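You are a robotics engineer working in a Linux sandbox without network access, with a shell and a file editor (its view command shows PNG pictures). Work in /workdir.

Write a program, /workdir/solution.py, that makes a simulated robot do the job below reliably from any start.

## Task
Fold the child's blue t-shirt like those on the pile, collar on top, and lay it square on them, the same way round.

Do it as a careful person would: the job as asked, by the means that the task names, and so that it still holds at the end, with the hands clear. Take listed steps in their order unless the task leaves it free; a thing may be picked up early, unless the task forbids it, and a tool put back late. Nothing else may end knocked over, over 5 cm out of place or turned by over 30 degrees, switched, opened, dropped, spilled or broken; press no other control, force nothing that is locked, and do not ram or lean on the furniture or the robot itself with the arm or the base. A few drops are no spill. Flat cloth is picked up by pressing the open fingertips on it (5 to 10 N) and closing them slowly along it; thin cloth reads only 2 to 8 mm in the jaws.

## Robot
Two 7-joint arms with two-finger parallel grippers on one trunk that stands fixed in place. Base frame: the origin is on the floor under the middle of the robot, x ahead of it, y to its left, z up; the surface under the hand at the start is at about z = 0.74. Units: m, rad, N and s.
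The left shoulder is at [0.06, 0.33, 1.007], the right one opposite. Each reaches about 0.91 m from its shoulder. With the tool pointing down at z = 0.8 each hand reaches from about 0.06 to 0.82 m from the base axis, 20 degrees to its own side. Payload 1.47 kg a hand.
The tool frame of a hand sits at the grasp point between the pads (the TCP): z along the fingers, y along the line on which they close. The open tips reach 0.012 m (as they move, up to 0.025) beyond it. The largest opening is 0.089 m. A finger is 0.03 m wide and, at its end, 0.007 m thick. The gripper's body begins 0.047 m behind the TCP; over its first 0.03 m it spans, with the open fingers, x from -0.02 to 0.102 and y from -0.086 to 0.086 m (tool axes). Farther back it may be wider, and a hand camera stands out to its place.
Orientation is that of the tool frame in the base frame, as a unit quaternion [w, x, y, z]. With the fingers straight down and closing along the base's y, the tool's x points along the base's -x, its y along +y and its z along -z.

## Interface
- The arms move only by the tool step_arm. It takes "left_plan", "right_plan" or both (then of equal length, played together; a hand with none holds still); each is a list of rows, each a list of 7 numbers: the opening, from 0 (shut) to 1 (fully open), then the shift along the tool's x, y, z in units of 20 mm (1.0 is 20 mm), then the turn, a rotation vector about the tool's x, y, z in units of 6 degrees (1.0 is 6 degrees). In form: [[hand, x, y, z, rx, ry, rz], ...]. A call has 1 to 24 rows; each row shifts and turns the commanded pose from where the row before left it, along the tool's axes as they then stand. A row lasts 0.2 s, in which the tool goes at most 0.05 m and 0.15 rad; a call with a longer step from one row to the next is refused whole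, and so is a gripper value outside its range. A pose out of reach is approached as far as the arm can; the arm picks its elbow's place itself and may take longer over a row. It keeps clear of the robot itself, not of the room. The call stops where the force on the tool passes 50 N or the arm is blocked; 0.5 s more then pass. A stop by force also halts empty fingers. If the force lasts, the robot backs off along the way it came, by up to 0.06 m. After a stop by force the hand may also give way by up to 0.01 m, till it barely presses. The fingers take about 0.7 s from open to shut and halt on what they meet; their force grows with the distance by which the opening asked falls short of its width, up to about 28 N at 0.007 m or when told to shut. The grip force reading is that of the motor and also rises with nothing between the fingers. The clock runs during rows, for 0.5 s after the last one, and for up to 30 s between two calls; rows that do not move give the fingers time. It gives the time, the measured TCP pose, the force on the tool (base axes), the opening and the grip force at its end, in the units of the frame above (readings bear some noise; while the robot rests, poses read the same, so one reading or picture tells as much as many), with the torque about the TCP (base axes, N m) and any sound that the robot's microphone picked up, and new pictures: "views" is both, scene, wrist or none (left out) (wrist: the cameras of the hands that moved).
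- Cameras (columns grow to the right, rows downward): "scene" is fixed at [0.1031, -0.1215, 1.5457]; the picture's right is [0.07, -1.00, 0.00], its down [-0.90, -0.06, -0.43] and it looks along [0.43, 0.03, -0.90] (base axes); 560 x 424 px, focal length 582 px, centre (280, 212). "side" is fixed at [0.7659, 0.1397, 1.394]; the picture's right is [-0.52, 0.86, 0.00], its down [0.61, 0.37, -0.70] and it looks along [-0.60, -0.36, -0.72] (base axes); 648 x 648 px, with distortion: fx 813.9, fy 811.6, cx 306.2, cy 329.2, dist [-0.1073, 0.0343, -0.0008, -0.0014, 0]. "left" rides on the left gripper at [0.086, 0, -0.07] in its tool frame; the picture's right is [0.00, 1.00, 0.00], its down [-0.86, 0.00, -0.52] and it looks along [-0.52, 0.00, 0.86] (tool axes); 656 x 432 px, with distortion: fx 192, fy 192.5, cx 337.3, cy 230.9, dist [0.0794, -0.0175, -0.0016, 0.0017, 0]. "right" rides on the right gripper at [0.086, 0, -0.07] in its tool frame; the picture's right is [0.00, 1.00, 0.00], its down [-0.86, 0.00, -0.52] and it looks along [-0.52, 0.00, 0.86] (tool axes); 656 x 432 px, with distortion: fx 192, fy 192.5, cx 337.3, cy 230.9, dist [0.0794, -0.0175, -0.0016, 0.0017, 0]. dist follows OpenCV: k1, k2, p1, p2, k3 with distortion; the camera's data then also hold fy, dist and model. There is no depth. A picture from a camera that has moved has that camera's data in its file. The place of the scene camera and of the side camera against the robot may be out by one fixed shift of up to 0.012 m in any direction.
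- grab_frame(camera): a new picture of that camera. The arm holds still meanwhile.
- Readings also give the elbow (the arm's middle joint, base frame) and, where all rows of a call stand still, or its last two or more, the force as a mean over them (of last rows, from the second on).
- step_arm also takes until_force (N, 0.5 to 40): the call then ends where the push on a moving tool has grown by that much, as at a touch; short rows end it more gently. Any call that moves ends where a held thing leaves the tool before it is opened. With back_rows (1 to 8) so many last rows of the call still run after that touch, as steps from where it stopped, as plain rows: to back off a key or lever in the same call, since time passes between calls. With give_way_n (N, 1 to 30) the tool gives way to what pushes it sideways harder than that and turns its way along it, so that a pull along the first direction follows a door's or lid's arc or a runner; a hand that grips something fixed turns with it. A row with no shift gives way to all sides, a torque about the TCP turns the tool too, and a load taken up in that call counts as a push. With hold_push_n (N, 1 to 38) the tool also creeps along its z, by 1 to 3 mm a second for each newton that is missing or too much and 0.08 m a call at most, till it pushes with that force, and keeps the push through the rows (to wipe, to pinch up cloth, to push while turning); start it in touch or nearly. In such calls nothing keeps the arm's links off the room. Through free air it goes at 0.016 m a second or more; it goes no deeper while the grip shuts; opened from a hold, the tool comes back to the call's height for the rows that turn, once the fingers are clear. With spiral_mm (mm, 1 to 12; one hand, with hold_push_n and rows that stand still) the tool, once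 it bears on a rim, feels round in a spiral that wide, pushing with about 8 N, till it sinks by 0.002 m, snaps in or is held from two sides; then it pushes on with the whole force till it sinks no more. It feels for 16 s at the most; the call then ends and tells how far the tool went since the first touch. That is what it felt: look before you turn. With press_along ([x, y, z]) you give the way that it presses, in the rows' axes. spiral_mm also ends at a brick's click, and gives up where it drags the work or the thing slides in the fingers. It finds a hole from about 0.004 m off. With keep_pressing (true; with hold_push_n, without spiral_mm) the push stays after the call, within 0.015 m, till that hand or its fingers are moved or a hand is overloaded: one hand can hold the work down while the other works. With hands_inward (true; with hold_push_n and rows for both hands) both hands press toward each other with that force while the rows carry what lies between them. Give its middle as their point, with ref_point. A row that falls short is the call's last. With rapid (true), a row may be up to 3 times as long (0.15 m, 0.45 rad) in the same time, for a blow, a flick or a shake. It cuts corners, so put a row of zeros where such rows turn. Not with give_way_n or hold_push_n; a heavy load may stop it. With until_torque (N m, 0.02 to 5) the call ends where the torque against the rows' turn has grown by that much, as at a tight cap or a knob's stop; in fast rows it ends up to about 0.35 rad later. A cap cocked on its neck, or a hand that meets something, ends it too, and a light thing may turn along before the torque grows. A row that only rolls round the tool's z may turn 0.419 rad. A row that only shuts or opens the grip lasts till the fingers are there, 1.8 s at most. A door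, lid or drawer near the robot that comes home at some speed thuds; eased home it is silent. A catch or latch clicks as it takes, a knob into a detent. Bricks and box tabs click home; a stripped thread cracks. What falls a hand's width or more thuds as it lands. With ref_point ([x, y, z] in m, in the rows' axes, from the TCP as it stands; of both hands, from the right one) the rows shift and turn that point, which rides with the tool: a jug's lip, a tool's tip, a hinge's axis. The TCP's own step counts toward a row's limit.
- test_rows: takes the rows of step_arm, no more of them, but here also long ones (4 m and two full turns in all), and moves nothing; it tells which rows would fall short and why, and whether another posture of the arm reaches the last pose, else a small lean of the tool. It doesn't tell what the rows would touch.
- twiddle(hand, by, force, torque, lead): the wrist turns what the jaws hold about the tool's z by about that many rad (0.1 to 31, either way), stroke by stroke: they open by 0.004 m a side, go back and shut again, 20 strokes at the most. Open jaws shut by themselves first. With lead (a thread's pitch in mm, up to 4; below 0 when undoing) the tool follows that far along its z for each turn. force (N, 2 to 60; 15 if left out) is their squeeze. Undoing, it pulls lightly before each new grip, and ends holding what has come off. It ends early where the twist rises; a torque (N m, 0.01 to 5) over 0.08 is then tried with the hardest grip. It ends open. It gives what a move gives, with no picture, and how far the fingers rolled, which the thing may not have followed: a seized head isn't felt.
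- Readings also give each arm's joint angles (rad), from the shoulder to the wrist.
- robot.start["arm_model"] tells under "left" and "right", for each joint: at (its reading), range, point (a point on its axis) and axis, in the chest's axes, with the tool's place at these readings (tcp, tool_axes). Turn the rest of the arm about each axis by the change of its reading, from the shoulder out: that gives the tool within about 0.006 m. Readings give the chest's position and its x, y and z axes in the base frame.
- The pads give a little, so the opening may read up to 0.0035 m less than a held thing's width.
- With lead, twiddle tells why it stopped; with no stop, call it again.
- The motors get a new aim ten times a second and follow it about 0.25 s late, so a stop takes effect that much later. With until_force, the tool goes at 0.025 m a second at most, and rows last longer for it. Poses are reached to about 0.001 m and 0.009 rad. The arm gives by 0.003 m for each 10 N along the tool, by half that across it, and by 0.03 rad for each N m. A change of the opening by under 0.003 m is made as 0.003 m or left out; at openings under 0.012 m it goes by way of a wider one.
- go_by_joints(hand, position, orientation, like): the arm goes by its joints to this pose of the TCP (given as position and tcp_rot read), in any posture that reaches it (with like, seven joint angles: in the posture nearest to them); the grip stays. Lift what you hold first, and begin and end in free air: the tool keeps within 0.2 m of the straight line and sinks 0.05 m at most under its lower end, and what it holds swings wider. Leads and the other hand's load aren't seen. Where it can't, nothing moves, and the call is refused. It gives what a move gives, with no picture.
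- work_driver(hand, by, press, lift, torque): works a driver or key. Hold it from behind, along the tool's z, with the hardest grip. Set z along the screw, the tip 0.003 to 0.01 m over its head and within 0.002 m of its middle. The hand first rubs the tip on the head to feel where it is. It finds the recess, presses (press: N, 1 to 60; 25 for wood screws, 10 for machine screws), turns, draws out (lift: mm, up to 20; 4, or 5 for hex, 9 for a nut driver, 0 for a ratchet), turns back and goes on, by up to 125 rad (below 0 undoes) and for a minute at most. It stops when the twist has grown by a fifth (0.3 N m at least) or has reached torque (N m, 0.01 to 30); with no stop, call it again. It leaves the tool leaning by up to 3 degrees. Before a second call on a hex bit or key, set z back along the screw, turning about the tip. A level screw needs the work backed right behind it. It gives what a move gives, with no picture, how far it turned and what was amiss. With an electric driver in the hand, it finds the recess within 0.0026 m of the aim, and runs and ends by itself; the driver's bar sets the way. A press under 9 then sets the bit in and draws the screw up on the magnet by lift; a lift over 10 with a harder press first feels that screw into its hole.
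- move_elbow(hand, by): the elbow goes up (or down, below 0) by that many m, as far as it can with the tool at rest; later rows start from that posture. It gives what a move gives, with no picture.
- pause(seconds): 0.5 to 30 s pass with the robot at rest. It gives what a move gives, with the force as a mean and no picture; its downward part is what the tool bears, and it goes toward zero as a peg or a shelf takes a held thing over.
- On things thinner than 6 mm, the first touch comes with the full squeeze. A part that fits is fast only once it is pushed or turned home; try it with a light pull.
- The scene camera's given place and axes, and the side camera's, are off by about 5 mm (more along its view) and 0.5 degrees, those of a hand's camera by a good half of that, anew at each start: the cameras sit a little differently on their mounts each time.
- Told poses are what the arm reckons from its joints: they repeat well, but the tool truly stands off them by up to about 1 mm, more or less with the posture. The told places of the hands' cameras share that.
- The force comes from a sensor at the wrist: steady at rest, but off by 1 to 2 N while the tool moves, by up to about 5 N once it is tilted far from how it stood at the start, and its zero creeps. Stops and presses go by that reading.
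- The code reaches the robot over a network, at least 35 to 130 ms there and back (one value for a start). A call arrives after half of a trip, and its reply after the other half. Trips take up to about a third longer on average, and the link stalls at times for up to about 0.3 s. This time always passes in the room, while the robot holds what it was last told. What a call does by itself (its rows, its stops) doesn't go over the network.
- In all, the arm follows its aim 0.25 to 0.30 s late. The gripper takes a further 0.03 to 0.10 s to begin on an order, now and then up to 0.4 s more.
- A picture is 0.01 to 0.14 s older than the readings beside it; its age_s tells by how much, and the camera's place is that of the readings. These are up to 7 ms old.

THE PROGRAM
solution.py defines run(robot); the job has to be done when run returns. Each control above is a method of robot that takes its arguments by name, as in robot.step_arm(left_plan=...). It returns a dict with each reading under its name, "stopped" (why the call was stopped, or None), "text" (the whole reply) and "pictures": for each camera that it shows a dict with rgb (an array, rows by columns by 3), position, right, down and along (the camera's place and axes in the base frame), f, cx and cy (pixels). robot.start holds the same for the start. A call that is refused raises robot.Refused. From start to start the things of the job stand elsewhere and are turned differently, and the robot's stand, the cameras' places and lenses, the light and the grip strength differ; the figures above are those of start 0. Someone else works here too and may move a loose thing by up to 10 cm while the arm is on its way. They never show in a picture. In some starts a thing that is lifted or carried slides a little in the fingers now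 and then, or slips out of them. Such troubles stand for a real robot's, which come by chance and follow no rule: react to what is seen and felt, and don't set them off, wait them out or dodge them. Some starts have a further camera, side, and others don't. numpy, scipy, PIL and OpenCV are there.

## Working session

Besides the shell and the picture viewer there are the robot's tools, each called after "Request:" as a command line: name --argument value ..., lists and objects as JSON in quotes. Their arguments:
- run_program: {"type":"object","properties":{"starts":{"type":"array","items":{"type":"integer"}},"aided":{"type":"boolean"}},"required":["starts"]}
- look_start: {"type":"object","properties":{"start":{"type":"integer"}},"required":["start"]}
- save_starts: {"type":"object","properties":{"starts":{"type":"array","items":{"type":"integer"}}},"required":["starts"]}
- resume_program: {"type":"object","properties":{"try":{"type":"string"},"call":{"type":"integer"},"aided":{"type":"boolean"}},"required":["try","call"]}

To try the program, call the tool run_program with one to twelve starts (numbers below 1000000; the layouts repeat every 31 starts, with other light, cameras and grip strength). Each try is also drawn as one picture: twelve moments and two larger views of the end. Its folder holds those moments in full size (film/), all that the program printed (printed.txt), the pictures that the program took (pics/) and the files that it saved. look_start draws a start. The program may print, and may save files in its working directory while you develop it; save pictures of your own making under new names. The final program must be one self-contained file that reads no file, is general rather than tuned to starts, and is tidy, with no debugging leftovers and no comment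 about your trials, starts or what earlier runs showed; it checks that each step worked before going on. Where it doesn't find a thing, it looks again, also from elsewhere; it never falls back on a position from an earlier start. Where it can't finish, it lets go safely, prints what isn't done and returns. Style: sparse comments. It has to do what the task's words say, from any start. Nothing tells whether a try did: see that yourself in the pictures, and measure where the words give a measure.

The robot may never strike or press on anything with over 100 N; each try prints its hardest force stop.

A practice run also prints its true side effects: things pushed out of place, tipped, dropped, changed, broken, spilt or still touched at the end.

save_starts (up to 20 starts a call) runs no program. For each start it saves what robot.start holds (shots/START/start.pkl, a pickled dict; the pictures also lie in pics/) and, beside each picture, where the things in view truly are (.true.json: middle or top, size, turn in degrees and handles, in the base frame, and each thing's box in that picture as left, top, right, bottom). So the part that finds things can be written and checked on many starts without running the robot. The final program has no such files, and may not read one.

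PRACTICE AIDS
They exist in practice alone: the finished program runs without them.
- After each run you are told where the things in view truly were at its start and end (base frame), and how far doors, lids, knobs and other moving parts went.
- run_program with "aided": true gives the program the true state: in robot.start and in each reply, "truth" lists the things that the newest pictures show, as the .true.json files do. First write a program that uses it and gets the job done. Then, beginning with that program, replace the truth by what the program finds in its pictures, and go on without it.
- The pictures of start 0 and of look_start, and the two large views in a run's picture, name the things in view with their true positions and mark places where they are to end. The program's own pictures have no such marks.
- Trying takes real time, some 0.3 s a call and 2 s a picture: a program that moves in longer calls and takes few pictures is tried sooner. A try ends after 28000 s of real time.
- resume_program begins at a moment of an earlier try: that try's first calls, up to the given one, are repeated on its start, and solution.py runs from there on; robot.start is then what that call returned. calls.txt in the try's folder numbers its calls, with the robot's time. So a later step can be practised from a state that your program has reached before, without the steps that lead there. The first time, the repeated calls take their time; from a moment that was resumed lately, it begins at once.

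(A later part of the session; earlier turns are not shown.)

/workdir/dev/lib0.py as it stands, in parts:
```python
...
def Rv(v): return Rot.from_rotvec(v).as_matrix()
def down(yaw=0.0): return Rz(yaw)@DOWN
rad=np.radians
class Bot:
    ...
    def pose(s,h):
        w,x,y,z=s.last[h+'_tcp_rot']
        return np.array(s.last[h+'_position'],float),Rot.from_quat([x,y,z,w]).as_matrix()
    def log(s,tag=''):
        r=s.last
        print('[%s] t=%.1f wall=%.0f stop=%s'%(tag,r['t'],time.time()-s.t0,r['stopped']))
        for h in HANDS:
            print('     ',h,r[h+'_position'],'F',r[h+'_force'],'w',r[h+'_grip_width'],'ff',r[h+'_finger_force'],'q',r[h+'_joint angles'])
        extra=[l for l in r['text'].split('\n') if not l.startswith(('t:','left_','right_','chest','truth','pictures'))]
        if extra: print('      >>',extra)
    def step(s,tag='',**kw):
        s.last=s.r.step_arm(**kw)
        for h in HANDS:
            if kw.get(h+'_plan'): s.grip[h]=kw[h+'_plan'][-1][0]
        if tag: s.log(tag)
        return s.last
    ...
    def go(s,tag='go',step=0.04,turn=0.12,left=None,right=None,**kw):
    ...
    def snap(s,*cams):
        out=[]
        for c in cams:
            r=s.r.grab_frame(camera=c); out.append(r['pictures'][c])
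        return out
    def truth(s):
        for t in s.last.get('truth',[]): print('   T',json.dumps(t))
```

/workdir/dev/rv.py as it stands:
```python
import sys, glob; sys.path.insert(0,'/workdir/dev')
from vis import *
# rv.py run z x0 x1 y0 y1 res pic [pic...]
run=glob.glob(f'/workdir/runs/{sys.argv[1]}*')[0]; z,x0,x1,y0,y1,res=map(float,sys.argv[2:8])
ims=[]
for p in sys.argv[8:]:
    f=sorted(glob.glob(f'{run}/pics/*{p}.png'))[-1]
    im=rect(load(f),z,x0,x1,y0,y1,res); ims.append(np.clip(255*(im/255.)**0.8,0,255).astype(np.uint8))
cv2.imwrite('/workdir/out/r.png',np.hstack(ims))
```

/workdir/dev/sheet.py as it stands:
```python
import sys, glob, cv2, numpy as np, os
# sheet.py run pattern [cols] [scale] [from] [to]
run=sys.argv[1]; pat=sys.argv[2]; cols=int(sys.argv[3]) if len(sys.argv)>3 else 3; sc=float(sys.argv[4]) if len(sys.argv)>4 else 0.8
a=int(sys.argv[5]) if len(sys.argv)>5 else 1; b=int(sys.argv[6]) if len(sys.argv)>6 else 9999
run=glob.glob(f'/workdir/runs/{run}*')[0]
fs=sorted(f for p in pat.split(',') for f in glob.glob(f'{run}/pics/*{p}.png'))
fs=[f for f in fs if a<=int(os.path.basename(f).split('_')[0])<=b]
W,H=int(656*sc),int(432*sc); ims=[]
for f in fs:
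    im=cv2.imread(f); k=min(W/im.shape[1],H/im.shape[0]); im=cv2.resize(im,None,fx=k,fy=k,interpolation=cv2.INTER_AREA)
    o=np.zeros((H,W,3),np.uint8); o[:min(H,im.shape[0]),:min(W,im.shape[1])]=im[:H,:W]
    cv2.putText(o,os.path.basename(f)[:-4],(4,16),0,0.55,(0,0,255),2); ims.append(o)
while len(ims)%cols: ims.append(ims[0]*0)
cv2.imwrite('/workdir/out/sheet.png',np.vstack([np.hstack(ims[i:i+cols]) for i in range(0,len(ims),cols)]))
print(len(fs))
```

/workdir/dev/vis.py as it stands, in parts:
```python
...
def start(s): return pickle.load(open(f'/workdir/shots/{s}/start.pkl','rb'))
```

Request:
resume_program --try "005_start12" --call 22 --aided true

```text
start 12: the program ran to its end; ended at 42 s after 30 calls; force stops 0; side effects: none; picture: runs/006_start12/film.png
truly, at the start (base frame, m): small blue t-shirt middle [0.475, 0.057, 0.742], its own corners (two of the hem, then the upper outer ends) [[0.242, -0.108, 0.742], [0.245, 0.225, 0.742], [0.592, 0.309, 0.743], [0.588, -0.196, 0.743]], the middle of its top edge [0.678, 0.056, 0.742], 100% lying open; folded blue t-shirt middle [0.458, -0.428, 0.771], turned -75.0 degrees; folded blue t-shirt middle [0.468, -0.415, 0.75], turned -77.0 degrees
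truly, at the end (base frame, m): small blue t-shirt middle [0.472, 0.053, 0.748], its own corners (two of the hem, then the upper outer ends) [[0.244, 0.033, 0.757], [0.245, 0.067, 0.758], [0.591, 0.019, 0.763], [0.585, 0.129, 0.76]], the middle of its top edge [0.674, 0.059, 0.742], 46% lying open; folded blue t-shirt middle [0.458, -0.428, 0.771], turned -75.0 degrees; folded blue t-shirt middle [0.468, -0.415, 0.75], turned -77.0 degrees; wash basket middle [0.62, 0.56, 0.782], turned -90.0 degrees
0.129, 0.76]], "lies_open": 0.46, "neck": [0.674, 0.059, 0.742]}
   T {"name": "folded blue t-shirt", "centre": [0.458, -0.428, 0.771], "size": [0.189, 0.229, 0.021], "yaw": -75.0, "tilt": 0, "foot_top_z": [0.761, 0.782]}
   T {"name": "folded blue t-shirt", "centre": [0.468, -0.415, 0.75], "size": [0.189, 0.229, 0.021], "yaw": -77.0, "tilt": 0, "foot_top_z": [0.738, 0.762]}
   T {"name": "wash basket", "centre": [0.62, 0.56, 0.782], "size": [0.24, 0.31, 0.085], "yaw": -90.0, "tilt": 0, "foot_top_z": [0.74, 0.825]}
TEST 0 1 left hand would fall short: row 1, 2, 3, 4 (row 1: joint 7 at its end (1 is at the shoulder); short by 0.063 m and 0.524 rad; another posture of the arm reaches the last pose)
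right hand would fall short: row 1, 2, 3, 4 (row 1: joint 7 at its end (1 is at the shoulder); short by 0.043 m and 0.419 rad; another posture of the arm reaches the last pose)
TEST 0 -1 every row is in reach
TEST 5 1 left hand would fall short: row 1, 2, 3, 4 (row 1: joint 7 at its end (1 is at the shoulder); short by 0.064 m and 0.541 rad; another posture of the arm reaches the last pose)
right hand would fall short: row 1, 2, 3, 4 (row 1: joint 7 at its end (1 is at the shoulder); short by 0.044 m and 0.419 rad; another posture of the arm reaches the last pose)
TEST 5 -1 every row is in reach
TEST 10 1 left hand would fall short: row 1, 2, 3, 4 (row 1: joint 7 at its end (1 is at the shoulder); short by 0.066 m and 0.559 rad; another posture of the arm reaches the last pose)
right hand would fall short: row 1, 2, 3, 4 (row 1: joint 7 at its end (1 is at the shoulder); short by 0.044 m and 0.436 rad; another posture of the arm reaches the last pose)
TEST 10 -1 every row is in reach
TEST 15 1 left hand would fall short: row 1, 2, 3, 4 (row 1: joint 7 at its end (1 is at the shoulder); short by 0.067 m and 0.559 rad; another posture of the arm reaches the last pose)
right hand would fall short: row 1, 2, 3, 4 (row 1: joint 7 at its end (1 is at the shoulder); short by 0.046 m and 0.454 rad; another posture of the arm reaches the last pose)
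TEST 15 -1 every row is in reach
TEST 20 1 left hand would fall short: row 1, 2, 3, 4 (row 1: joint 2, 7 at its end (1 is at the shoulder); short by 0.068 m and 0.576 rad; another posture of the arm reaches the last pose)
right hand would fall short: row 1, 2, 3, 4 (row 1: joint 7 at its end (1 is at the shoulder); short by 0.047 m and 0.471 rad; another posture of the arm reaches the last pose)
TEST 20 -1 every row is in reach
```

```bash
cd /workdir; python3 dev/sheet.py 006 left,right,scene,side 3 0.9; cat runs/006_start12/calls.txt | tail -32 | tr '\n' ';'; grep -A2 -E '^\[(close|fold|open)' runs/006_start12/printed.txt | cut -c1-150
```

```text
12
21 20.1 s grab_frame;22 20.1 s grab_frame;23 22.8 s step_arm;24 25.8 s step_arm;25 27.4 s step_arm;26 29.0 s step_arm;27 31.5 s step_arm;28 31.5 s grab_frame;29 31.6 s grab_frame;30 33.8 s step_arm;31 33.9 s grab_frame;32 36.1 s step_arm;33 36.3 s grab_frame;34 36.4 s grab_frame;35 38.4 s step_arm;36 38.5 s grab_frame;37 38.6 s grab_frame;38 41.2 s step_arm;39 41.3 s grab_frame;40 41.4 s grab_frame;41 41.4 s grab_frame;42 41.5 s grab_frame;43 41.6 s test_rows;44 41.7 s test_rows;45 41.8 s test_rows;46 41.8 s test_rows;47 41.9 s test_rows;48 42.0 s test_rows;49 42.1 s test_rows;50 42.1 s test_rows;51 42.2 s test_rows;52 42.3 s test_rows;[close] t=31.5 wall=31 stop=None
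      left [0.2612, -0.0872, 0.7685] F [0.2, -1.9, 5.2] w 0.0016 ff 5.0 q [1.991, 0.499, -0.857, 2.241, 0.632, 0.653, -2.477]
      right [0.5818, -0.1692, 0.7668] F [-0.8, -1.7, 6.5] w 0.0031 ff 7.4 q [0.3, 0.538, -0.002, 1.929, 0.005, 0.675, -3.019]
--
[fold1] t=33.8 wall=52 stop=None
      left [0.262, -0.0298, 0.8212] F [0.0, -0.1, -0.2] w 0.0016 ff 5.0 q [2.253, 0.175, -1.187, 2.428, 0.271, 0.672, -2.292]
      right [0.5812, -0.0338, 0.881] F [-0.1, 0.1, -0.2] w 0.0031 ff 6.9 q [0.438, 0.651, 0.07, 1.351, 0.04, 1.299, -2.655]
--
[fold2] t=36.1 wall=70 stop=None
      left [0.2625, 0.0214, 0.7783] F [-0.1, -0.4, 0.6] w 0.0016 ff 4.4 q [2.197, 0.164, -1.161, 2.609, 0.319, 0.485, -2.4]
      right [0.585, 0.0971, 0.7774] F [-0.3, 0.0, 1.3] w 0.0031 ff 7.2 q [0.679, 0.944, 0.005, 1.173, 0.002, 1.026, -2.271]
--
[open] t=38.4 wall=86 stop=None
      left [0.2625, 0.071, 0.8587] F [-0.1, -0.3, -0.2] w 0.0207 ff 0.0 q [1.833, -0.508, -0.948, 2.672, -0.553, 0.855, -1.827]
      right [0.584, 0.1481, 0.8558] F [-0.5, -0.3, -0.7] w 0.0211 ff 0.1 q [0.73, 1.063, 0.024, 0.733, -0.019, 1.342, -2.206]
```

View /workdir/out/sheet.png

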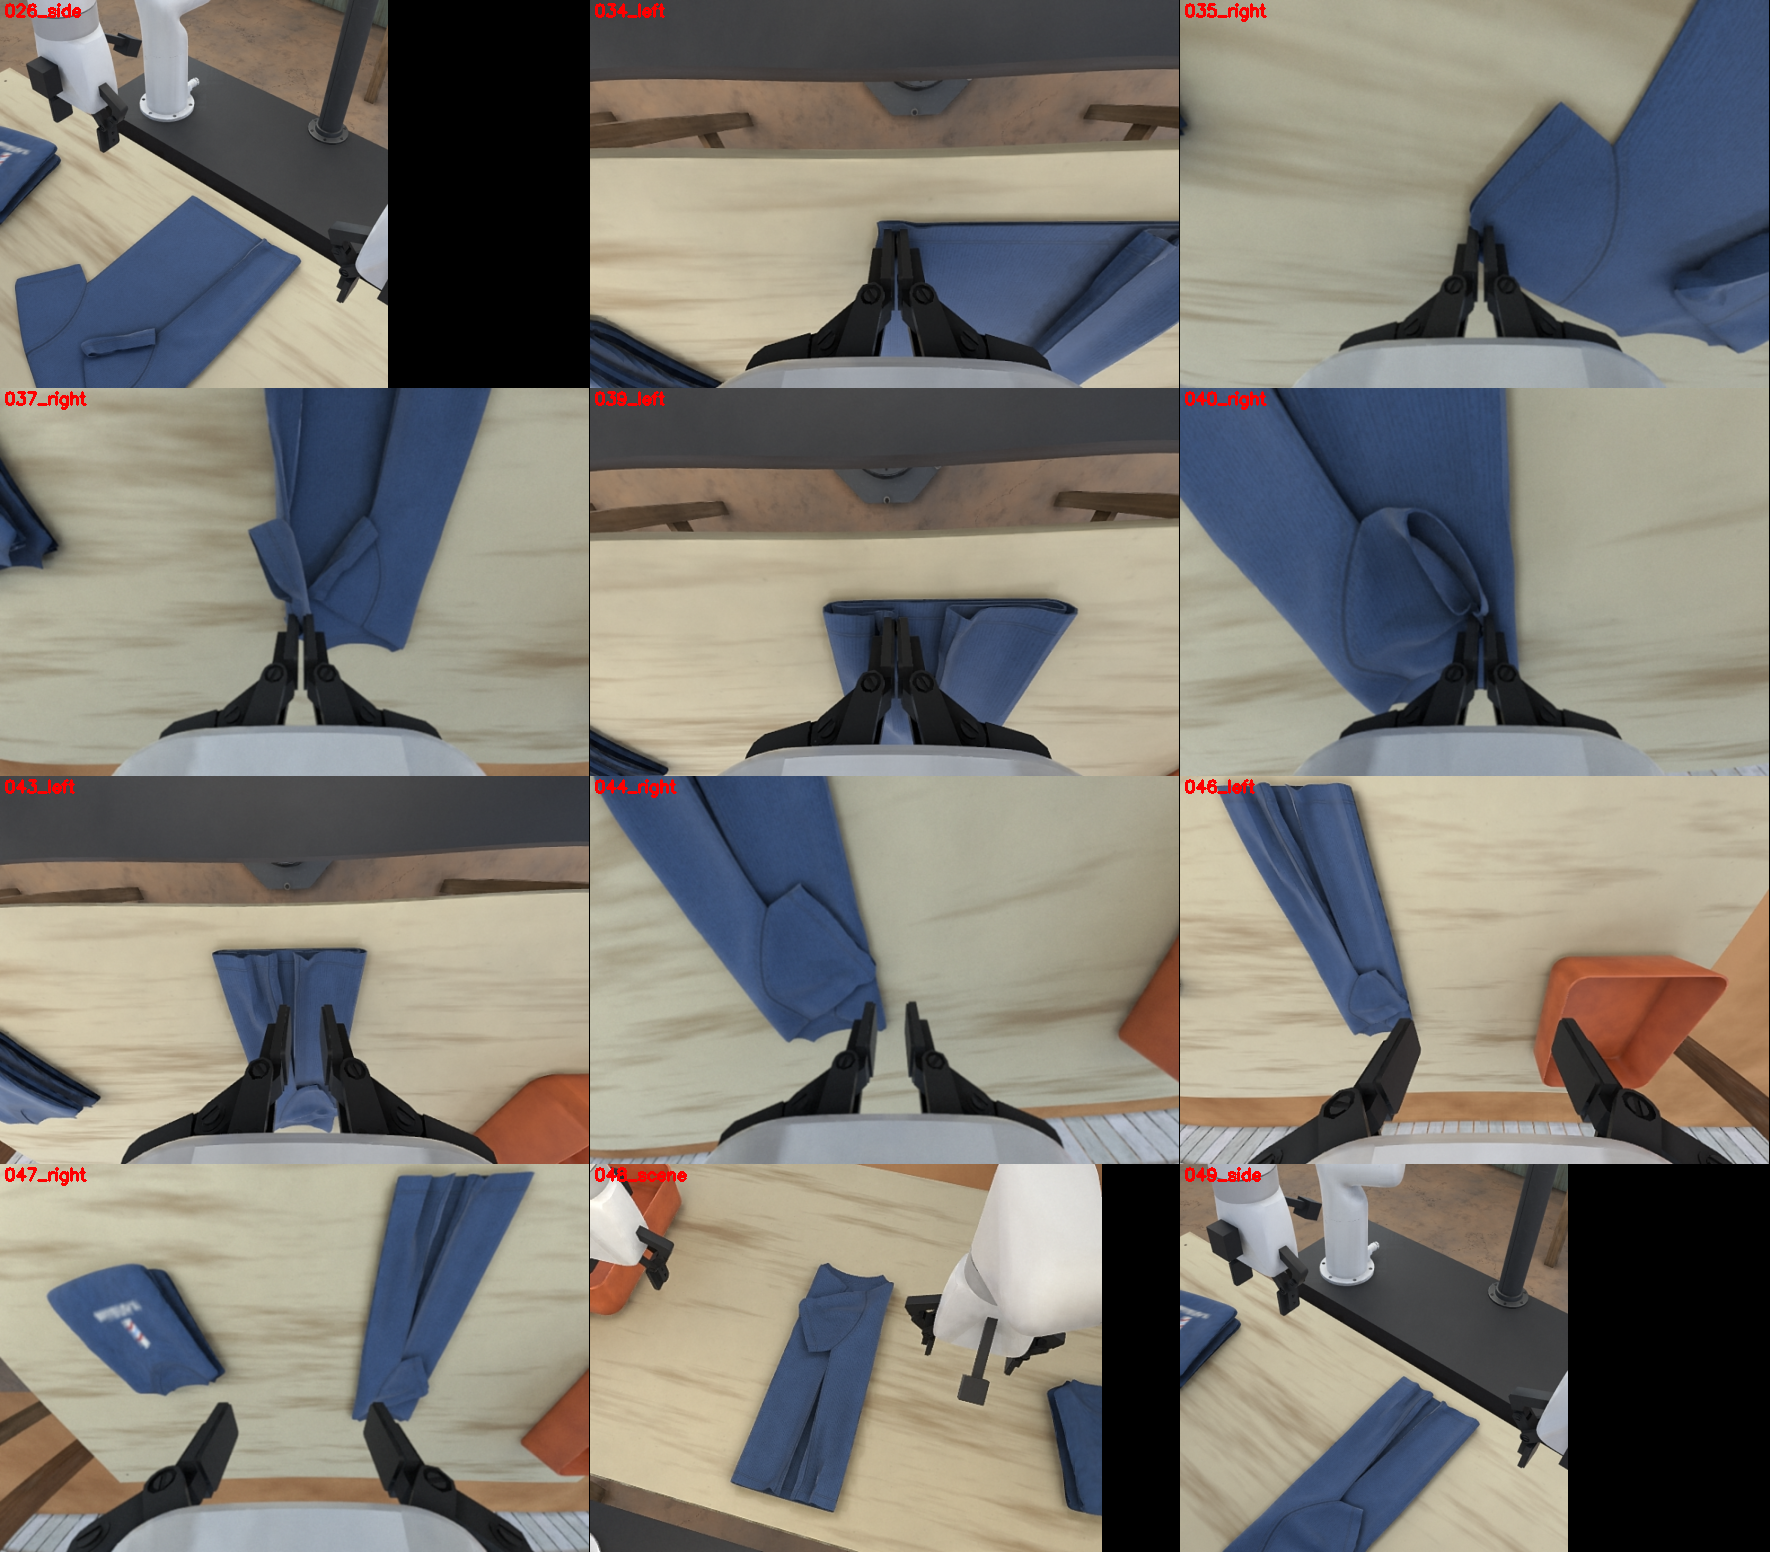

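```bash
cd /workdir; python3 dev/rv.py 006 0.748 0.2 0.72 -0.1 0.2 0.0006 040_right 044_right 048_scene 047_right
```

```text
(no output)
```

View /workdir/out/r.png

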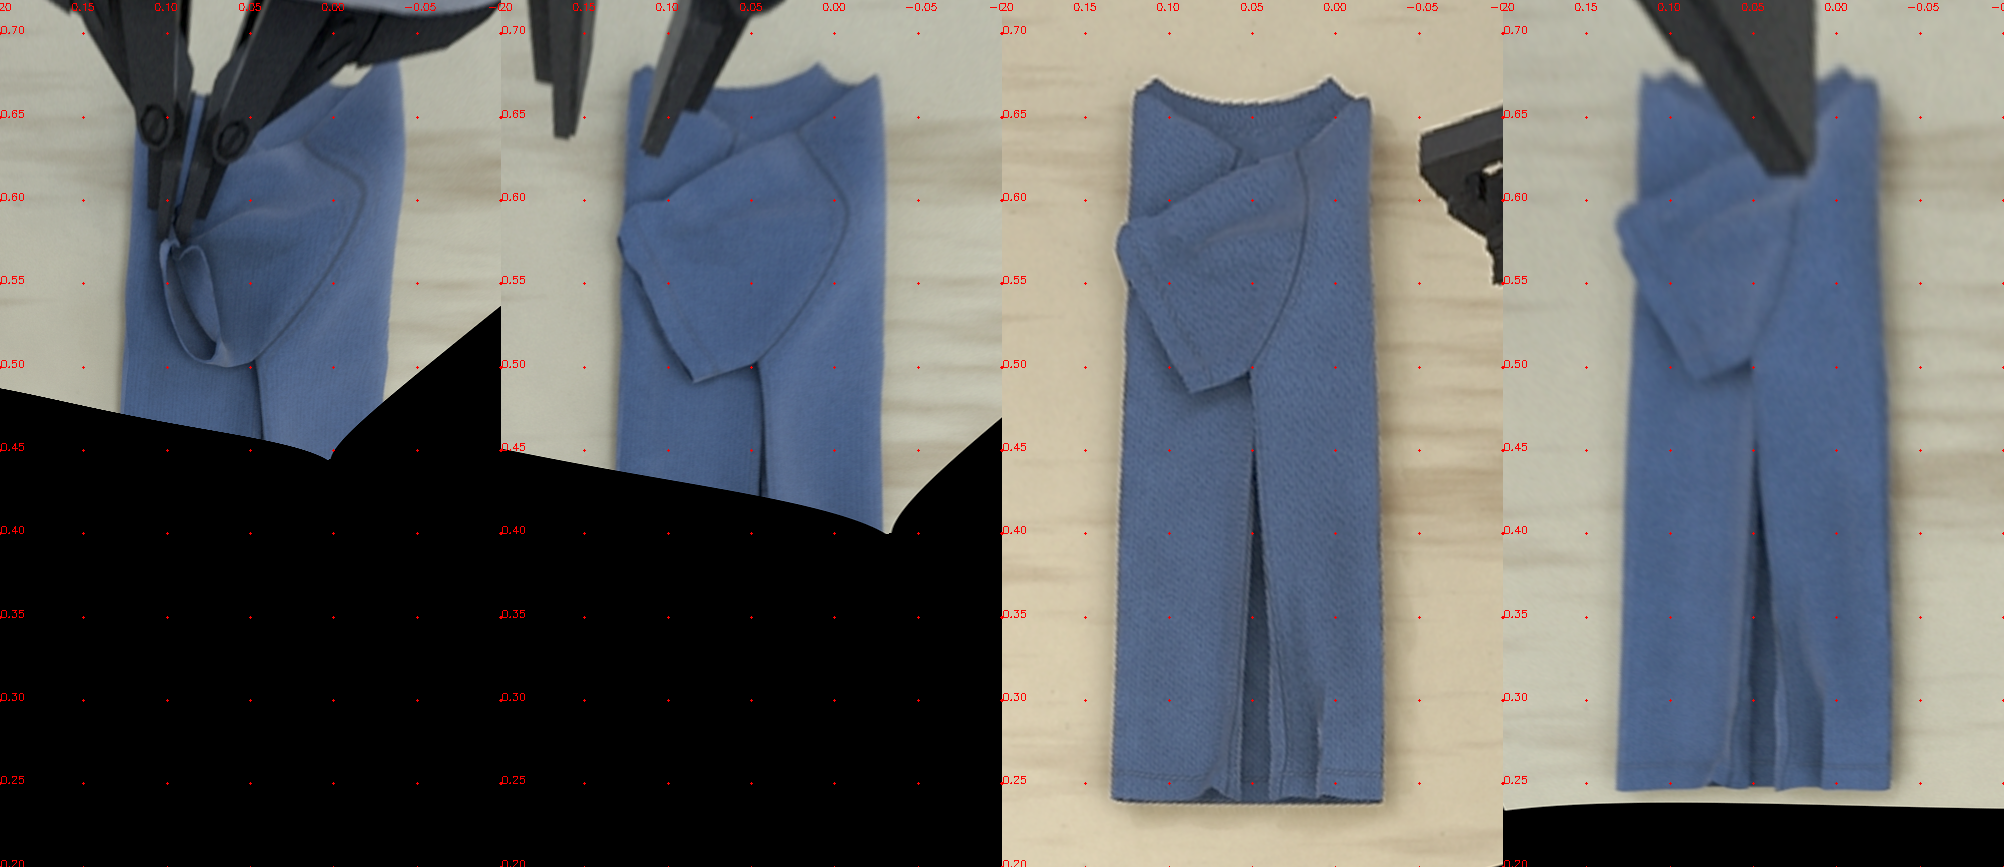

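```bash
cd /workdir; cat > dev/e4.py <<'E'
def run(robot):
    b=Bot(robot)
    L=np.array([0.45,0.25,0.95]); R=np.array([0.45,-0.15,0.95])
    b.go('',left=[(L,down(rad(a)),0.35) for a in (90,180,270)],right=[(R,down(-rad(a)),0.35) for a in (90,180,270)],turn=0.14)
    b.log('turned')
    for yc in (0.05,):
      for x in (0.66,0.45,0.25):
        for t in (0,8,16):
            RL=Rv([-rad(t),0,0])@down(rad(270)); RR=Rv([rad(t),0,0])@down(rad(90))
            b.go('',left=([x,yc+0.12,0.83],RL),right=([x,yc-0.12,0.83],RR))
            b.go('',left=([x,yc+0.03,0.83],RL),right=([x,yc-0.03,0.83],RR),step=0.01)
            b.log(f'x {x} tilt {t} gap %.3f'%(b.pose('left')[0][1]-b.pose('right')[0][1]))
            if t==8: b.snap('scene','side')
            b.go('',left=([x,yc+0.12,0.83],RL),right=([x,yc-0.12,0.83],RR))
E
cat dev/lib0.py dev/e4.py > solution.py
```

```text
(no output)
```

Request:
run_program --starts '[12]'

```text
start 12: the program ran to its end; ended at 58 s after 35 calls; force stops 0; side effects: none; picture: runs/007_start12/film.png
truly, at the start (base frame, m): small blue t-shirt middle [0.475, 0.057, 0.742], its own corners (two of the hem, then the upper outer ends) [[0.242, -0.108, 0.742], [0.245, 0.225, 0.742], [0.592, 0.309, 0.743], [0.588, -0.196, 0.743]], the middle of its top edge [0.678, 0.056, 0.742], 100% lying open; folded blue t-shirt middle [0.458, -0.428, 0.771], turned -75.0 degrees; folded blue t-shirt middle [0.468, -0.415, 0.75], turned -77.0 degrees
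truly, at the end (base frame, m): small blue t-shirt middle [0.475, 0.057, 0.742], its own corners (two of the hem, then the upper outer ends) [[0.242, -0.108, 0.742], [0.245, 0.225, 0.742], [0.592, 0.309, 0.743], [0.588, -0.196, 0.743]], the middle of its top edge [0.678, 0.056, 0.742], 100% lying open; folded blue t-shirt middle [0.468, -0.415, 0.75], turned -77.0 degrees; folded blue t-shirt middle [0.458, -0.428, 0.771], turned -75.0 degrees
522, 0.0893, 0.8283] F [1.3, 18.3, -1.3] w 0.0308 ff 0.1 q [0.67, 0.145, -0.164, 2.334, 0.319, 0.607, 1.826]
      right [0.4526, 0.0095, 0.8283] F [-1.5, -18.3, 1.7] w 0.0308 ff 0.1 q [0.988, 0.307, -0.319, 2.128, 0.382, 0.646, 1.965]
      >> ["left joints allow a turn about the tool's z of: [5.061, -1.222]", "right joints allow a turn about the tool's z of: [1.396, -5.934]", 'stops so far: 2']
[x 0.45 tilt 16 gap 0.060] t=41.2 wall=45 stop=None
      left [0.4493, 0.0803, 0.8293] F [-0.1, 0.0, 0.0] w 0.0308 ff 0.1 q [0.654, 0.131, -0.148, 2.361, 0.501, 0.567, 1.669]
      right [0.4501, 0.02, 0.8301] F [-0.1, 0.1, 0.2] w 0.0308 ff 0.1 q [0.942, 0.29, -0.267, 2.162, 0.543, 0.583, 1.822]
      >> ["left joints allow a turn about the tool's z of: [4.712, -1.396]", "right joints allow a turn about the tool's z of: [1.396, -5.934]", 'stops so far: 2']
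[x 0.25 tilt 0 gap 0.108] t=46.5 wall=52 stop=stopped in row 10 (left hand): the arm was blocked (hand on the other arm); the commanded pose is now the measured one
      left [0.2486, 0.1037, 0.8259] F [-0.3, -0.5, 0.0] w 0.0308 ff 0.1 q [0.682, -0.351, 0.204, 2.845, 0.155, 0.639, 2.321]
      right [0.2495, -0.0046, 0.8269] F [0.0, -0.2, 0.3] w 0.0308 ff 0.0 q [1.094, -0.065, -0.054, 2.571, 0.009, 0.632, 2.608]
      >> ["left joints allow a turn about the tool's z of: [6.283, -1.396]", "right joints allow a turn about the tool's z of: [0.349, -5.585]", 'stops so far: 3', 'stopped in row 10 (left hand): the arm was blocked (hand on the other arm); the commanded pose is now the measured one']
[x 0.25 tilt 8 gap 0.078] t=51.2 wall=57 stop=None
      left [0.2487, 0.0884, 0.8264] F [1.8, 22.6, -1.7] w 0.0308 ff 0.1 q [0.768, -0.375, 0.119, 2.908, 0.342, 0.497, 2.164]
      right [0.2488, 0.0102, 0.8269] F [-2.1, -22.2, 1.9] w 0.0308 ff 0.2 q [1.115, -0.094, -0.073, 2.656, 0.206, 0.433, 2.435]
      >> ["left joints allow a turn about the tool's z of: [6.283, -1.396]", "right joints allow a turn about the tool's z of: [0.524, -5.585]", 'stops so far: 3']
[x 0.25 tilt 16 gap 0.059] t=57.0 wall=64 stop=None
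      left [0.2495, 0.0798, 0.8295] F [-0.2, 1.3, -0.2] w 0.0308 ff 0.0 q [0.902, -0.391, -0.028, 2.941, 0.44, 0.412, 2.058]
      right [0.2487, 0.0204, 0.8294] F [0.1, -1.0, 0.1] w 0.0308 ff 0.0 q [1.292, -0.105, -0.234, 2.693, 0.363, 0.323, 2.295]
      >> ["left joints allow a turn about the tool's z of: [6.283, -1.571]", "right joints allow a turn about the tool's z of: [0.698, -6.283]", 'stops so far: 3']
```

```bash
cd /workdir; cut -c1-260 runs/007_start12/printed.txt; python3 dev/sheet.py 007 scene,side 2 0.9
```

```text
[turned] t=8.5 wall=8 stop=None
      left [0.4506, 0.2498, 0.9505] F [0.2, -0.3, 0.2] w 0.0312 ff 0.1 q [0.576, -0.236, -0.354, 2.323, -0.091, 1.037, 1.847]
      right [0.4497, -0.1495, 0.9497] F [-0.1, 0.1, -0.1] w 0.0308 ff 0.0 q [0.92, -0.129, -0.469, 2.218, -0.07, 1.037, 2.066]
      >> ["left joints allow a turn about the tool's z of: [5.585, -1.222]", "right joints allow a turn about the tool's z of: [0.873, -5.76]"]
[x 0.66 tilt 0 gap 0.108] t=13.9 wall=14 stop=stopped in row 10 (left hand): the arm was blocked (hand on the other arm); the commanded pose is now the measured one
      left [0.6628, 0.1058, 0.8286] F [0.2, 0.7, -0.1] w 0.0308 ff 0.0 q [0.562, 0.754, -0.295, 1.388, 0.246, 1.035, 1.799]
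      right [0.6631, -0.0026, 0.829] F [-0.4, -0.6, -0.5] w 0.0308 ff 0.1 q [0.717, 0.955, -0.403, 1.063, 0.367, 1.182, 1.909]
      >> ["left joints allow a turn about the tool's z of: [5.411, -1.396]", "right joints allow a turn about the tool's z of: [1.222, -5.411]", 'stops so far: 1', 'stopped in row 10 (left hand): the arm was blocked (hand on the other arm); the commanded pose 
[x 0.66 tilt 8 gap 0.081] t=20.2 wall=20 stop=None
      left [0.662, 0.0903, 0.8292] F [0.6, 12.8, 0.2] w 0.0308 ff 0.0 q [0.494, 0.726, -0.22, 1.433, 0.365, 0.977, 1.709]
      right [0.6631, 0.0096, 0.8296] F [-0.8, -13.1, -0.1] w 0.0308 ff 0.0 q [0.67, 0.899, -0.33, 1.161, 0.459, 1.077, 1.829]
      >> ["left joints allow a turn about the tool's z of: [5.411, -1.571]", "right joints allow a turn about the tool's z of: [1.222, -5.411]", 'stops so far: 1']
[x 0.66 tilt 16 gap 0.060] t=25.0 wall=26 stop=None
      left [0.6595, 0.0799, 0.8307] F [0.1, 0.1, 0.0] w 0.0312 ff 0.1 q [0.435, 0.7, -0.154, 1.485, 0.464, 0.925, 1.613]
      right [0.6595, 0.0198, 0.8292] F [0.2, 0.0, 0.1] w 0.0308 ff 0.1 q [0.63, 0.852, -0.264, 1.251, 0.539, 0.99, 1.754]
      >> ["left joints allow a turn about the tool's z of: [5.411, -1.571]", "right joints allow a turn about the tool's z of: [1.396, -5.411]", 'stops so far: 1']
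[x 0.45 tilt 0 gap 0.109] t=31.3 wall=33 stop=stopped in row 10 (left hand): the arm was blocked (hand on the other arm); the commanded pose is now the measured one
      left [0.4505, 0.1049, 0.8274] F [0.2, 0.2, 0.3] w 0.0308 ff 0.1 q [0.717, 0.155, -0.199, 2.297, 0.068, 0.693, 2.046]
      right [0.451, -0.0044, 0.8274] F [0.0, -0.1, 0.1] w 0.0308 ff 0.1 q [1.059, 0.339, -0.386, 2.066, 0.201, 0.768, 2.126]
      >> ["left joints allow a turn about the tool's z of: [5.236, -1.047]", "right joints allow a turn about the tool's z of: [1.396, -5.934]", 'stops so far: 2', 'stopped in row 10 (left hand): the arm was blocked (hand on the other arm); the commanded pose 
[x 0.45 tilt 8 gap 0.080] t=36.0 wall=38 stop=None
      left [0.4522, 0.0893, 0.8283] F [1.3, 18.3, -1.3] w 0.0308 ff 0.1 q [0.67, 0.145, -0.164, 2.334, 0.319, 0.607, 1.826]
      right [0.4526, 0.0095, 0.8283] F [-1.5, -18.3, 1.7] w 0.0308 ff 0.1 q [0.988, 0.307, -0.319, 2.128, 0.382, 0.646, 1.965]
      >> ["left joints allow a turn about the tool's z of: [5.061, -1.222]", "right joints allow a turn about the tool's z of: [1.396, -5.934]", 'stops so far: 2']
[x 0.45 tilt 16 gap 0.060] t=41.2 wall=45 stop=None
      left [0.4493, 0.0803, 0.8293] F [-0.1, 0.0, 0.0] w 0.0308 ff 0.1 q [0.654, 0.131, -0.148, 2.361, 0.501, 0.567, 1.669]
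      right [0.4501, 0.02, 0.8301] F [-0.1, 0.1, 0.2] w 0.0308 ff 0.1 q [0.942, 0.29, -0.267, 2.162, 0.543, 0.583, 1.822]
      >> ["left joints allow a turn about the tool's z of: [4.712, -1.396]", "right joints allow a turn about the tool's z of: [1.396, -5.934]", 'stops so far: 2']
[x 0.25 tilt 0 gap 0.108] t=46.5 wall=52 stop=stopped in row 10 (left hand): the arm was blocked (hand on the other arm); the commanded pose is now the measured one
      left [0.2486, 0.1037, 0.8259] F [-0.3, -0.5, 0.0] w 0.0308 ff 0.1 q [0.682, -0.351, 0.204, 2.845, 0.155, 0.639, 2.321]
      right [0.2495, -0.0046, 0.8269] F [0.0, -0.2, 0.3] w 0.0308 ff 0.0 q [1.094, -0.065, -0.054, 2.571, 0.009, 0.632, 2.608]
      >> ["left joints allow a turn about the tool's z of: [6.283, -1.396]", "right joints allow a turn about the tool's z of: [0.349, -5.585]", 'stops so far: 3', 'stopped in row 10 (left hand): the arm was blocked (hand on the other arm); the commanded pose 
[x 0.25 tilt 8 gap 0.078] t=51.2 wall=57 stop=None
      left [0.2487, 0.0884, 0.8264] F [1.8, 22.6, -1.7] w 0.0308 ff 0.1 q [0.768, -0.375, 0.119, 2.908, 0.342, 0.497, 2.164]
      right [0.2488, 0.0102, 0.8269] F [-2.1, -22.2, 1.9] w 0.0308 ff 0.2 q [1.115, -0.094, -0.073, 2.656, 0.206, 0.433, 2.435]
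      >> ["left joints allow a turn about the tool's z of: [6.283, -1.396]", "right joints allow a turn about the tool's z of: [0.524, -5.585]", 'stops so far: 3']
[x 0.25 tilt 16 gap 0.059] t=57.0 wall=64 stop=None
      left [0.2495, 0.0798, 0.8295] F [-0.2, 1.3, -0.2] w 0.0308 ff 0.0 q [0.902, -0.391, -0.028, 2.941, 0.44, 0.412, 2.058]
      right [0.2487, 0.0204, 0.8294] F [0.1, -1.0, 0.1] w 0.0308 ff 0.0 q [1.292, -0.105, -0.234, 2.693, 0.363, 0.323, 2.295]
      >> ["left joints allow a turn about the tool's z of: [6.283, -1.571]", "right joints allow a turn about the tool's z of: [0.698, -6.283]", 'stops so far: 3']
6
```

```bash
cd /workdir; cat > dev/lib1.py <<'E'
Z=np.array([0,0,1.0])
TIP=0.025
def frame(b):
    t=[t for t in b.r.start['truth'] if 'neck' in t][0]
    c=np.array(t['own_corners']); o=(c[0]+c[1])/2; u=np.array(t['neck'])-o; u[2]=0; u/=np.linalg.norm(u); o[2]=0
    return o,u,np.cross(Z,u)
def lean(n,t):
    # wrist leans towards n by t: the finger on that side is the lower one
    return Rv(np.cross(Z,n)*t)
def at(tip,R): return np.asarray(tip,float)-R[:,2]*TIP
def tipof(b,h):
    p,R=b.pose(h); return p+R[:,2]*TIP
def pinch(b,specs,W=0.030,push=6,z=0.748,N=7):
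    g=W/0.0888
    b.go('low',step=0.03,**{h:(at(np.r_[(p+n*W/2)[:2],z],R),R,g) for h,(p,n,R) in specs.items()})
    b.step('press',hold_push_n=push,**{h+'_plan':[[g,0,0,0,0,0,0]]*4 for h in specs})
    plans={}
    for h,(p,n,R) in specs.items():
        d=R.T@(-n)*(W-0.004)/2/N/0.02
        plans[h+'_plan']=[[float(g*(1-(k+1)/N)),float(d[0]),float(d[1]),float(d[2]),0,0,0] for k in range(N)]+[[0,0,0,0,0,0,0]]
    b.step('close',hold_push_n=push,**plans)
def side_fold(b,o,u,v,s,near,far,half=0.093,pics=True):
    yaw=np.arctan2(u[1],u[0])+np.pi
    P=lambda a,c: o+u*a+v*s*c
    W=0.030; t0=rad(6)
    ca=rad(10)
    n1=v*s; p1=P(0.018,0.166-0.021); F1=down(yaw)
    n2=v*s*np.cos(ca)+u*np.sin(ca); p2=P(0.344,0.252)-n2*0.023; F2=down(yaw-s*ca)
    specs={near:(p1,n1,lean(n1,t0)@F1),far:(p2,n2,lean(n2,t0)@F2)}; flat={near:F1,far:F2}
    b.go('above',**{h:(at(np.r_[(p+n*W/2)[:2],0.80],R),R,W/0.0888) for h,(p,n,R) in specs.items()})
    pinch(b,specs,W)
    if pics: b.snap(near,far)
    ways={}; ends={}
    for h,(p,n,R) in specs.items():
        q=tipof(b,h); a=(q-o)@u; r=(q-o)@v*s-half
        e=np.cross(Z,n); w=[]
        for th in np.linspace(0,np.pi,13)[1:]:
            k=th/np.pi
            Rr=Rv(u*s*th)@Rv(-e*np.sign(e@u)*s*(th-t0*(1-k)*-1+rad(20)*-k))@flat[h]
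            hgt=0.8*r*np.sin(th)+0.008*k+0.002
            tip=P(a,half+r*np.cos(th)+0.018*k)+Z*(q[2]+hgt)
            w.append((at(tip,Rr),Rr,0))
        ways[h]=w
    b.go('fold',**ways)
    if pics: b.snap(near,far)
    b.go('open',**{h:[(w[-1][0]-v*s*0.004,None,0.12),(w[-1][0]-v*s*0.012,None,0.24),(w[-1][0]-v*s*0.024,None,0.24),(w[-1][0]-v*s*0.036+Z*0.003,None,0.24),(w[-1][0]-v*s*0.045+Z*0.02,None,0.24),(w[-1][0]-v*s*0.045+Z*0.06,None,0.24)] for h,w in ways.items()})
    if pics: b.snap(near,far)
E
cat > dev/e5.py <<'E'
def run(robot):
    b=Bot(robot); o,u,v=frame(b); print('FRAME',o.tolist(),u.tolist())
    L=np.array([0.5,0.28,0.95]); R=np.array([0.33,-0.1,0.92])
    b.go('pre',left=[(L,down(rad(a)),0.35) for a in (90,180)],right=[(R,down(-rad(a)),0.35) for a in (90,180)],turn=0.14)
    side_fold(b,o,u,v,1,'right','left')
    b.go('swap',left=[([0.5,0.3,0.92],down(np.pi)),([0.3,0.2,0.9],)],right=[([0.35,-0.18,0.92],down(np.pi)),([0.55,-0.18,0.9],)])
    side_fold(b,o,u,v,-1,'left','right')
    b.go('look',left=([0.45,0.25,1.0],down(np.pi),1),right=([0.45,-0.15,1.0],down(np.pi),1))
    b.snap('left','right','scene','side')
    b.truth()
E
cat dev/lib0.py dev/lib1.py dev/e5.py > solution.py; python3 - <<'E'
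exec(open('/workdir/dev/lib0.py').read()); exec(open('/workdir/dev/lib1.py').read())
u=np.array([1.,0,0]); v=np.array([0,1.,0])
for s in (1,-1):
    n=v*s; e=np.cross(Z,n); t0=rad(6); F=down(np.pi)
    print('start',(lean(n,t0)@F)[:,2].round(2))
    for th in (0,np.pi/2,np.pi):
        k=th/np.pi
        print((Rv(u*s*th)@Rv(-e*np.sign(e@u)*s*(th-t0*(1-k)*-1+rad(20)*-k))@F)[:,2].round(2))
E
```

```text
start [ 0.   -0.1  -0.99]
[ 0.   -0.1  -0.99]
[ 0.    0.12 -0.99]
[ 0.    0.34 -0.94]
start [ 0.    0.1  -0.99]
[ 0.    0.1  -0.99]
[ 0.   -0.12 -0.99]
[ 0.   -0.34 -0.94]
```

```bash
cd /workdir; sed -i 's/(th-t0\*(1-k)\*-1+rad(20)\*-k)/(th+t0*(1-k))/' dev/lib1.py; grep -n 't0\*(1-k)' dev/lib1.py; cat dev/lib0.py dev/lib1.py dev/e5.py > solution.py
```

```text
39:            Rr=Rv(u*s*th)@Rv(-e*np.sign(e@u)*s*(th+t0*(1-k)))@flat[h]
```

Request:
run_program --starts '[12,4]' --aided true

```text
start 12: the program ran to its end; ended at 40 s after 31 calls; force stops 0; side effects: none; picture: runs/008_start12/film.png
truly, at the start (base frame, m): small blue t-shirt middle [0.475, 0.057, 0.742], its own corners (two of the hem, then the upper outer ends) [[0.242, -0.108, 0.742], [0.245, 0.225, 0.742], [0.592, 0.309, 0.743], [0.588, -0.196, 0.743]], the middle of its top edge [0.678, 0.056, 0.742], 100% lying open; folded blue t-shirt middle [0.458, -0.428, 0.771], turned -75.0 degrees; folded blue t-shirt middle [0.468, -0.415, 0.75], turned -77.0 degrees
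truly, at the end (base frame, m): small blue t-shirt middle [0.47, 0.054, 0.747], its own corners (two of the hem, then the upper outer ends) [[0.249, 0.016, 0.752], [0.244, 0.088, 0.758], [0.58, 0.007, 0.748], [0.586, 0.088, 0.751]], the middle of its top edge [0.671, 0.057, 0.742], 56% lying open; folded blue t-shirt middle [0.458, -0.428, 0.771], turned -75.0 degrees; folded blue t-shirt middle [0.468, -0.415, 0.75], turned -77.0 degrees; wash basket middle [0.62, 0.56, 0.782], turned -90.0 degrees
9 wall=128 stop=None
      left [0.2616, -0.0922, 0.7676] F [-0.3, -1.9, 5.3] w 0.0008 ff 22.2 q [1.356, 0.387, -0.218, 2.168, 0.065, 0.682, 1.089]
      right [0.584, -0.1768, 0.7659] F [0.1, -1.4, 5.6] w 0.0023 ff 8.4 q [0.564, 0.564, -0.332, 1.925, 0.436, 0.709, -0.227]
      >> ["left joints allow a turn about the tool's z of: [4.887, -2.618]", "right joints allow a turn about the tool's z of: [3.665, -3.84]"]
[fold] t=33.2 wall=153 stop=None
      left [0.262, 0.0054, 0.7758] F [0.0, -0.3, 0.4] w 0.0 ff 17.7 q [1.288, 0.11, -0.264, 2.564, 0.044, 0.478, 0.983]
      right [0.5845, 0.0831, 0.7732] F [-0.4, 0.2, 0.7] w 0.0023 ff 8.5 q [0.895, 0.944, -0.356, 1.241, 0.346, 1.014, 0.674]
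      >> ["left joints allow a turn about the tool's z of: [4.014, -2.094]", "right joints allow a turn about the tool's z of: [2.443, -4.189]"]
[open] t=36.0 wall=166 stop=None
      left [0.2617, 0.0466, 0.8374] F [0.1, -0.2, 0.2] w 0.0207 ff 0.0 q [1.227, -0.185, -0.279, 2.649, -0.094, 0.679, 1.021]
      right [0.585, 0.1285, 0.8351] F [-0.1, 0.2, 0.2] w 0.0211 ff 0.2 q [0.887, 1.007, -0.346, 0.934, 0.309, 1.243, 0.775]
      >> ["left joints allow a turn about the tool's z of: [4.712, -2.094]", "right joints allow a turn about the tool's z of: [2.269, -4.189]"]
[look] t=39.5 wall=170 stop=None
      left [0.4502, 0.2508, 0.9991] F [-0.1, -0.3, 0.2] w 0.0889 ff 0.0 q [1.002, -0.351, -0.712, 2.21, -0.241, 1.213, 0.41]
      right [0.4496, -0.1481, 1.0016] F [-0.1, 0.1, -0.3] w 0.0889 ff 0.1 q [0.951, -0.173, -0.48, 2.107, -0.087, 1.19, 0.511]
      >> ["left joints allow a turn about the tool's z of: [4.189, -2.793]", "right joints allow a turn about the tool's z of: [2.618, -4.363]"]
   T {"name": "small blue t-shirt", "centre": [0.47, 0.054, 0.747], "corners": [[0.241, 0.15, 0.75], [0.24, -0.039, 0.753], [0.664, -0.035, 0.743], [0.666, 0.145, 0.75]], "top_z": 0.766, "own_corners": [[0.249, 0.016, 0.752], [0.244, 0.088, 0.758], [0.58, 0.007, 0.748], [0.586, 0.088, 0.751]], "lies_open": 0.56, "neck": [0.671, 0.057, 0.742]}
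   T {"name": "folded blue t-shirt", "centre": [0.458, -0.428, 0.771], "size": [0.189, 0.229, 0.021], "yaw": -75.0, "tilt": 0, "foot_top_z": [0.761, 0.782]}
   T {"name": "folded blue t-shirt", "centre": [0.468, -0.415, 0.75], "size": [0.189, 0.229, 0.021], "yaw": -77.0, "tilt": 0, "foot_top_z": [0.738, 0.762]}
   T {"name": "wash basket", "centre": [0.62, 0.56, 0.782], "size": [0.24, 0.31, 0.085], "yaw": -90.0, "tilt": 0, "foot_top_z": [0.74, 0.825]}

start 4: the program ran to its end; ended at 41 s after 31 calls; force stops 0; side effects: none; picture: runs/008_start4/film.png
truly, at the start (base frame, m): small blue t-shirt middle [0.466, -0.029, 0.742], its own corners (two of the hem, then the upper outer ends) [[0.232, -0.191, 0.742], [0.237, 0.141, 0.742], [0.585, 0.221, 0.743], [0.577, -0.283, 0.743]], the middle of its top edge [0.669, -0.032, 0.742], 100% lying open; folded blue t-shirt middle [0.432, -0.464, 0.771], turned -86.0 degrees; folded blue t-shirt middle [0.445, -0.458, 0.75], turned -89.0 degrees
truly, at the end (base frame, m): small blue t-shirt middle [0.462, -0.033, 0.747], its own corners (two of the hem, then the upper outer ends) [[0.238, -0.057, 0.754], [0.242, 0.001, 0.754], [0.567, -0.082, 0.753], [0.576, 0.009, 0.752]], the middle of its top edge [0.664, -0.034, 0.742], 54% lying open; folded blue t-shirt middle [0.432, -0.464, 0.771], turned -86.0 degrees; wash basket middle [0.62, 0.51, 0.782], turned -90.0 degrees; folded blue t-shirt middle [0.445, -0.458, 0.75], turned -89.0 degrees
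wall=110 stop=None
      left [0.2503, -0.1773, 0.7663] F [0.0, -1.6, 5.6] w 0.0017 ff 6.9 q [1.023, 0.592, 0.223, 1.831, -0.218, 0.838, 1.351]
      right [0.5719, -0.2643, 0.7661] F [0.7, -1.0, 4.2] w 0.0023 ff 11.7 q [0.522, 0.515, -0.442, 2.032, 0.504, 0.7, -0.431]
      >> ["left joints allow a turn about the tool's z of: [4.887, -2.443]", "right joints allow a turn about the tool's z of: [3.665, -3.665]"]
[fold] t=35.0 wall=132 stop=None
      left [0.2518, -0.0765, 0.7731] F [-0.4, 0.1, 0.4] w 0.0013 ff 5.4 q [0.88, 0.29, 0.244, 2.32, -0.134, 0.548, 1.21]
      right [0.5763, -0.0033, 0.7726] F [0.0, 0.1, 0.2] w 0.0023 ff 11.1 q [0.909, 0.77, -0.433, 1.583, 0.387, 0.883, 0.529]
      >> ["left joints allow a turn about the tool's z of: [4.887, -2.618]", "right joints allow a turn about the tool's z of: [2.618, -4.363]"]
[open] t=37.1 wall=146 stop=None
      left [0.2522, -0.0347, 0.8369] F [-0.3, -0.1, 0.3] w 0.0208 ff 0.0 q [0.813, 0.023, 0.274, 2.429, -0.01, 0.691, 1.077]
      right [0.5764, 0.0428, 0.8362] F [0.1, 0.1, 0.2] w 0.0208 ff 0.1 q [0.96, 0.759, -0.468, 1.407, 0.363, 1.065, 0.62]
      >> ["left joints allow a turn about the tool's z of: [4.014, -1.92]", "right joints allow a turn about the tool's z of: [2.443, -4.014]"]
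[look] t=40.1 wall=150 stop=None
      left [0.4503, 0.2504, 1.0001] F [-0.3, -0.1, 0.0] w 0.0888 ff 0.0 q [0.433, -0.264, -0.211, 2.213, -0.056, 1.19, 0.248]
      right [0.45, -0.1516, 0.9997] F [0.2, 0.0, 0.1] w 0.0888 ff 0.0 q [1.042, -0.188, -0.571, 2.115, -0.108, 1.187, 0.517]
      >> ["left joints allow a turn about the tool's z of: [4.189, -2.793]", "right joints allow a turn about the tool's z of: [2.618, -4.363]"]
   T {"name": "small blue t-shirt", "centre": [0.462, -0.033, 0.747], "corners": [[0.234, 0.058, 0.743], [0.23, -0.116, 0.742], [0.654, -0.126, 0.743], [0.66, 0.054, 0.75]], "top_z": 0.762, "own_corners": [[0.238, -0.057, 0.754], [0.242, 0.001, 0.754], [0.567, -0.082, 0.753], [0.576, 0.009, 0.752]], "lies_open": 0.54, "neck": [0.664, -0.034, 0.742]}
   T {"name": "folded blue t-shirt", "centre": [0.432, -0.464, 0.771], "size": [0.189, 0.229, 0.021], "yaw": -86.0, "tilt": 0, "foot_top_z": [0.761, 0.782]}
   T {"name": "wash basket", "centre": [0.62, 0.51, 0.782], "size": [0.24, 0.31, 0.085], "yaw": -90.0, "tilt": 0, "foot_top_z": [0.74, 0.825]}
   T {"name": "folded blue t-shirt", "centre": [0.445, -0.458, 0.75], "size": [0.189, 0.229, 0.021], "yaw": -89.0, "tilt": 0, "foot_top_z": [0.738, 0.762]}
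```

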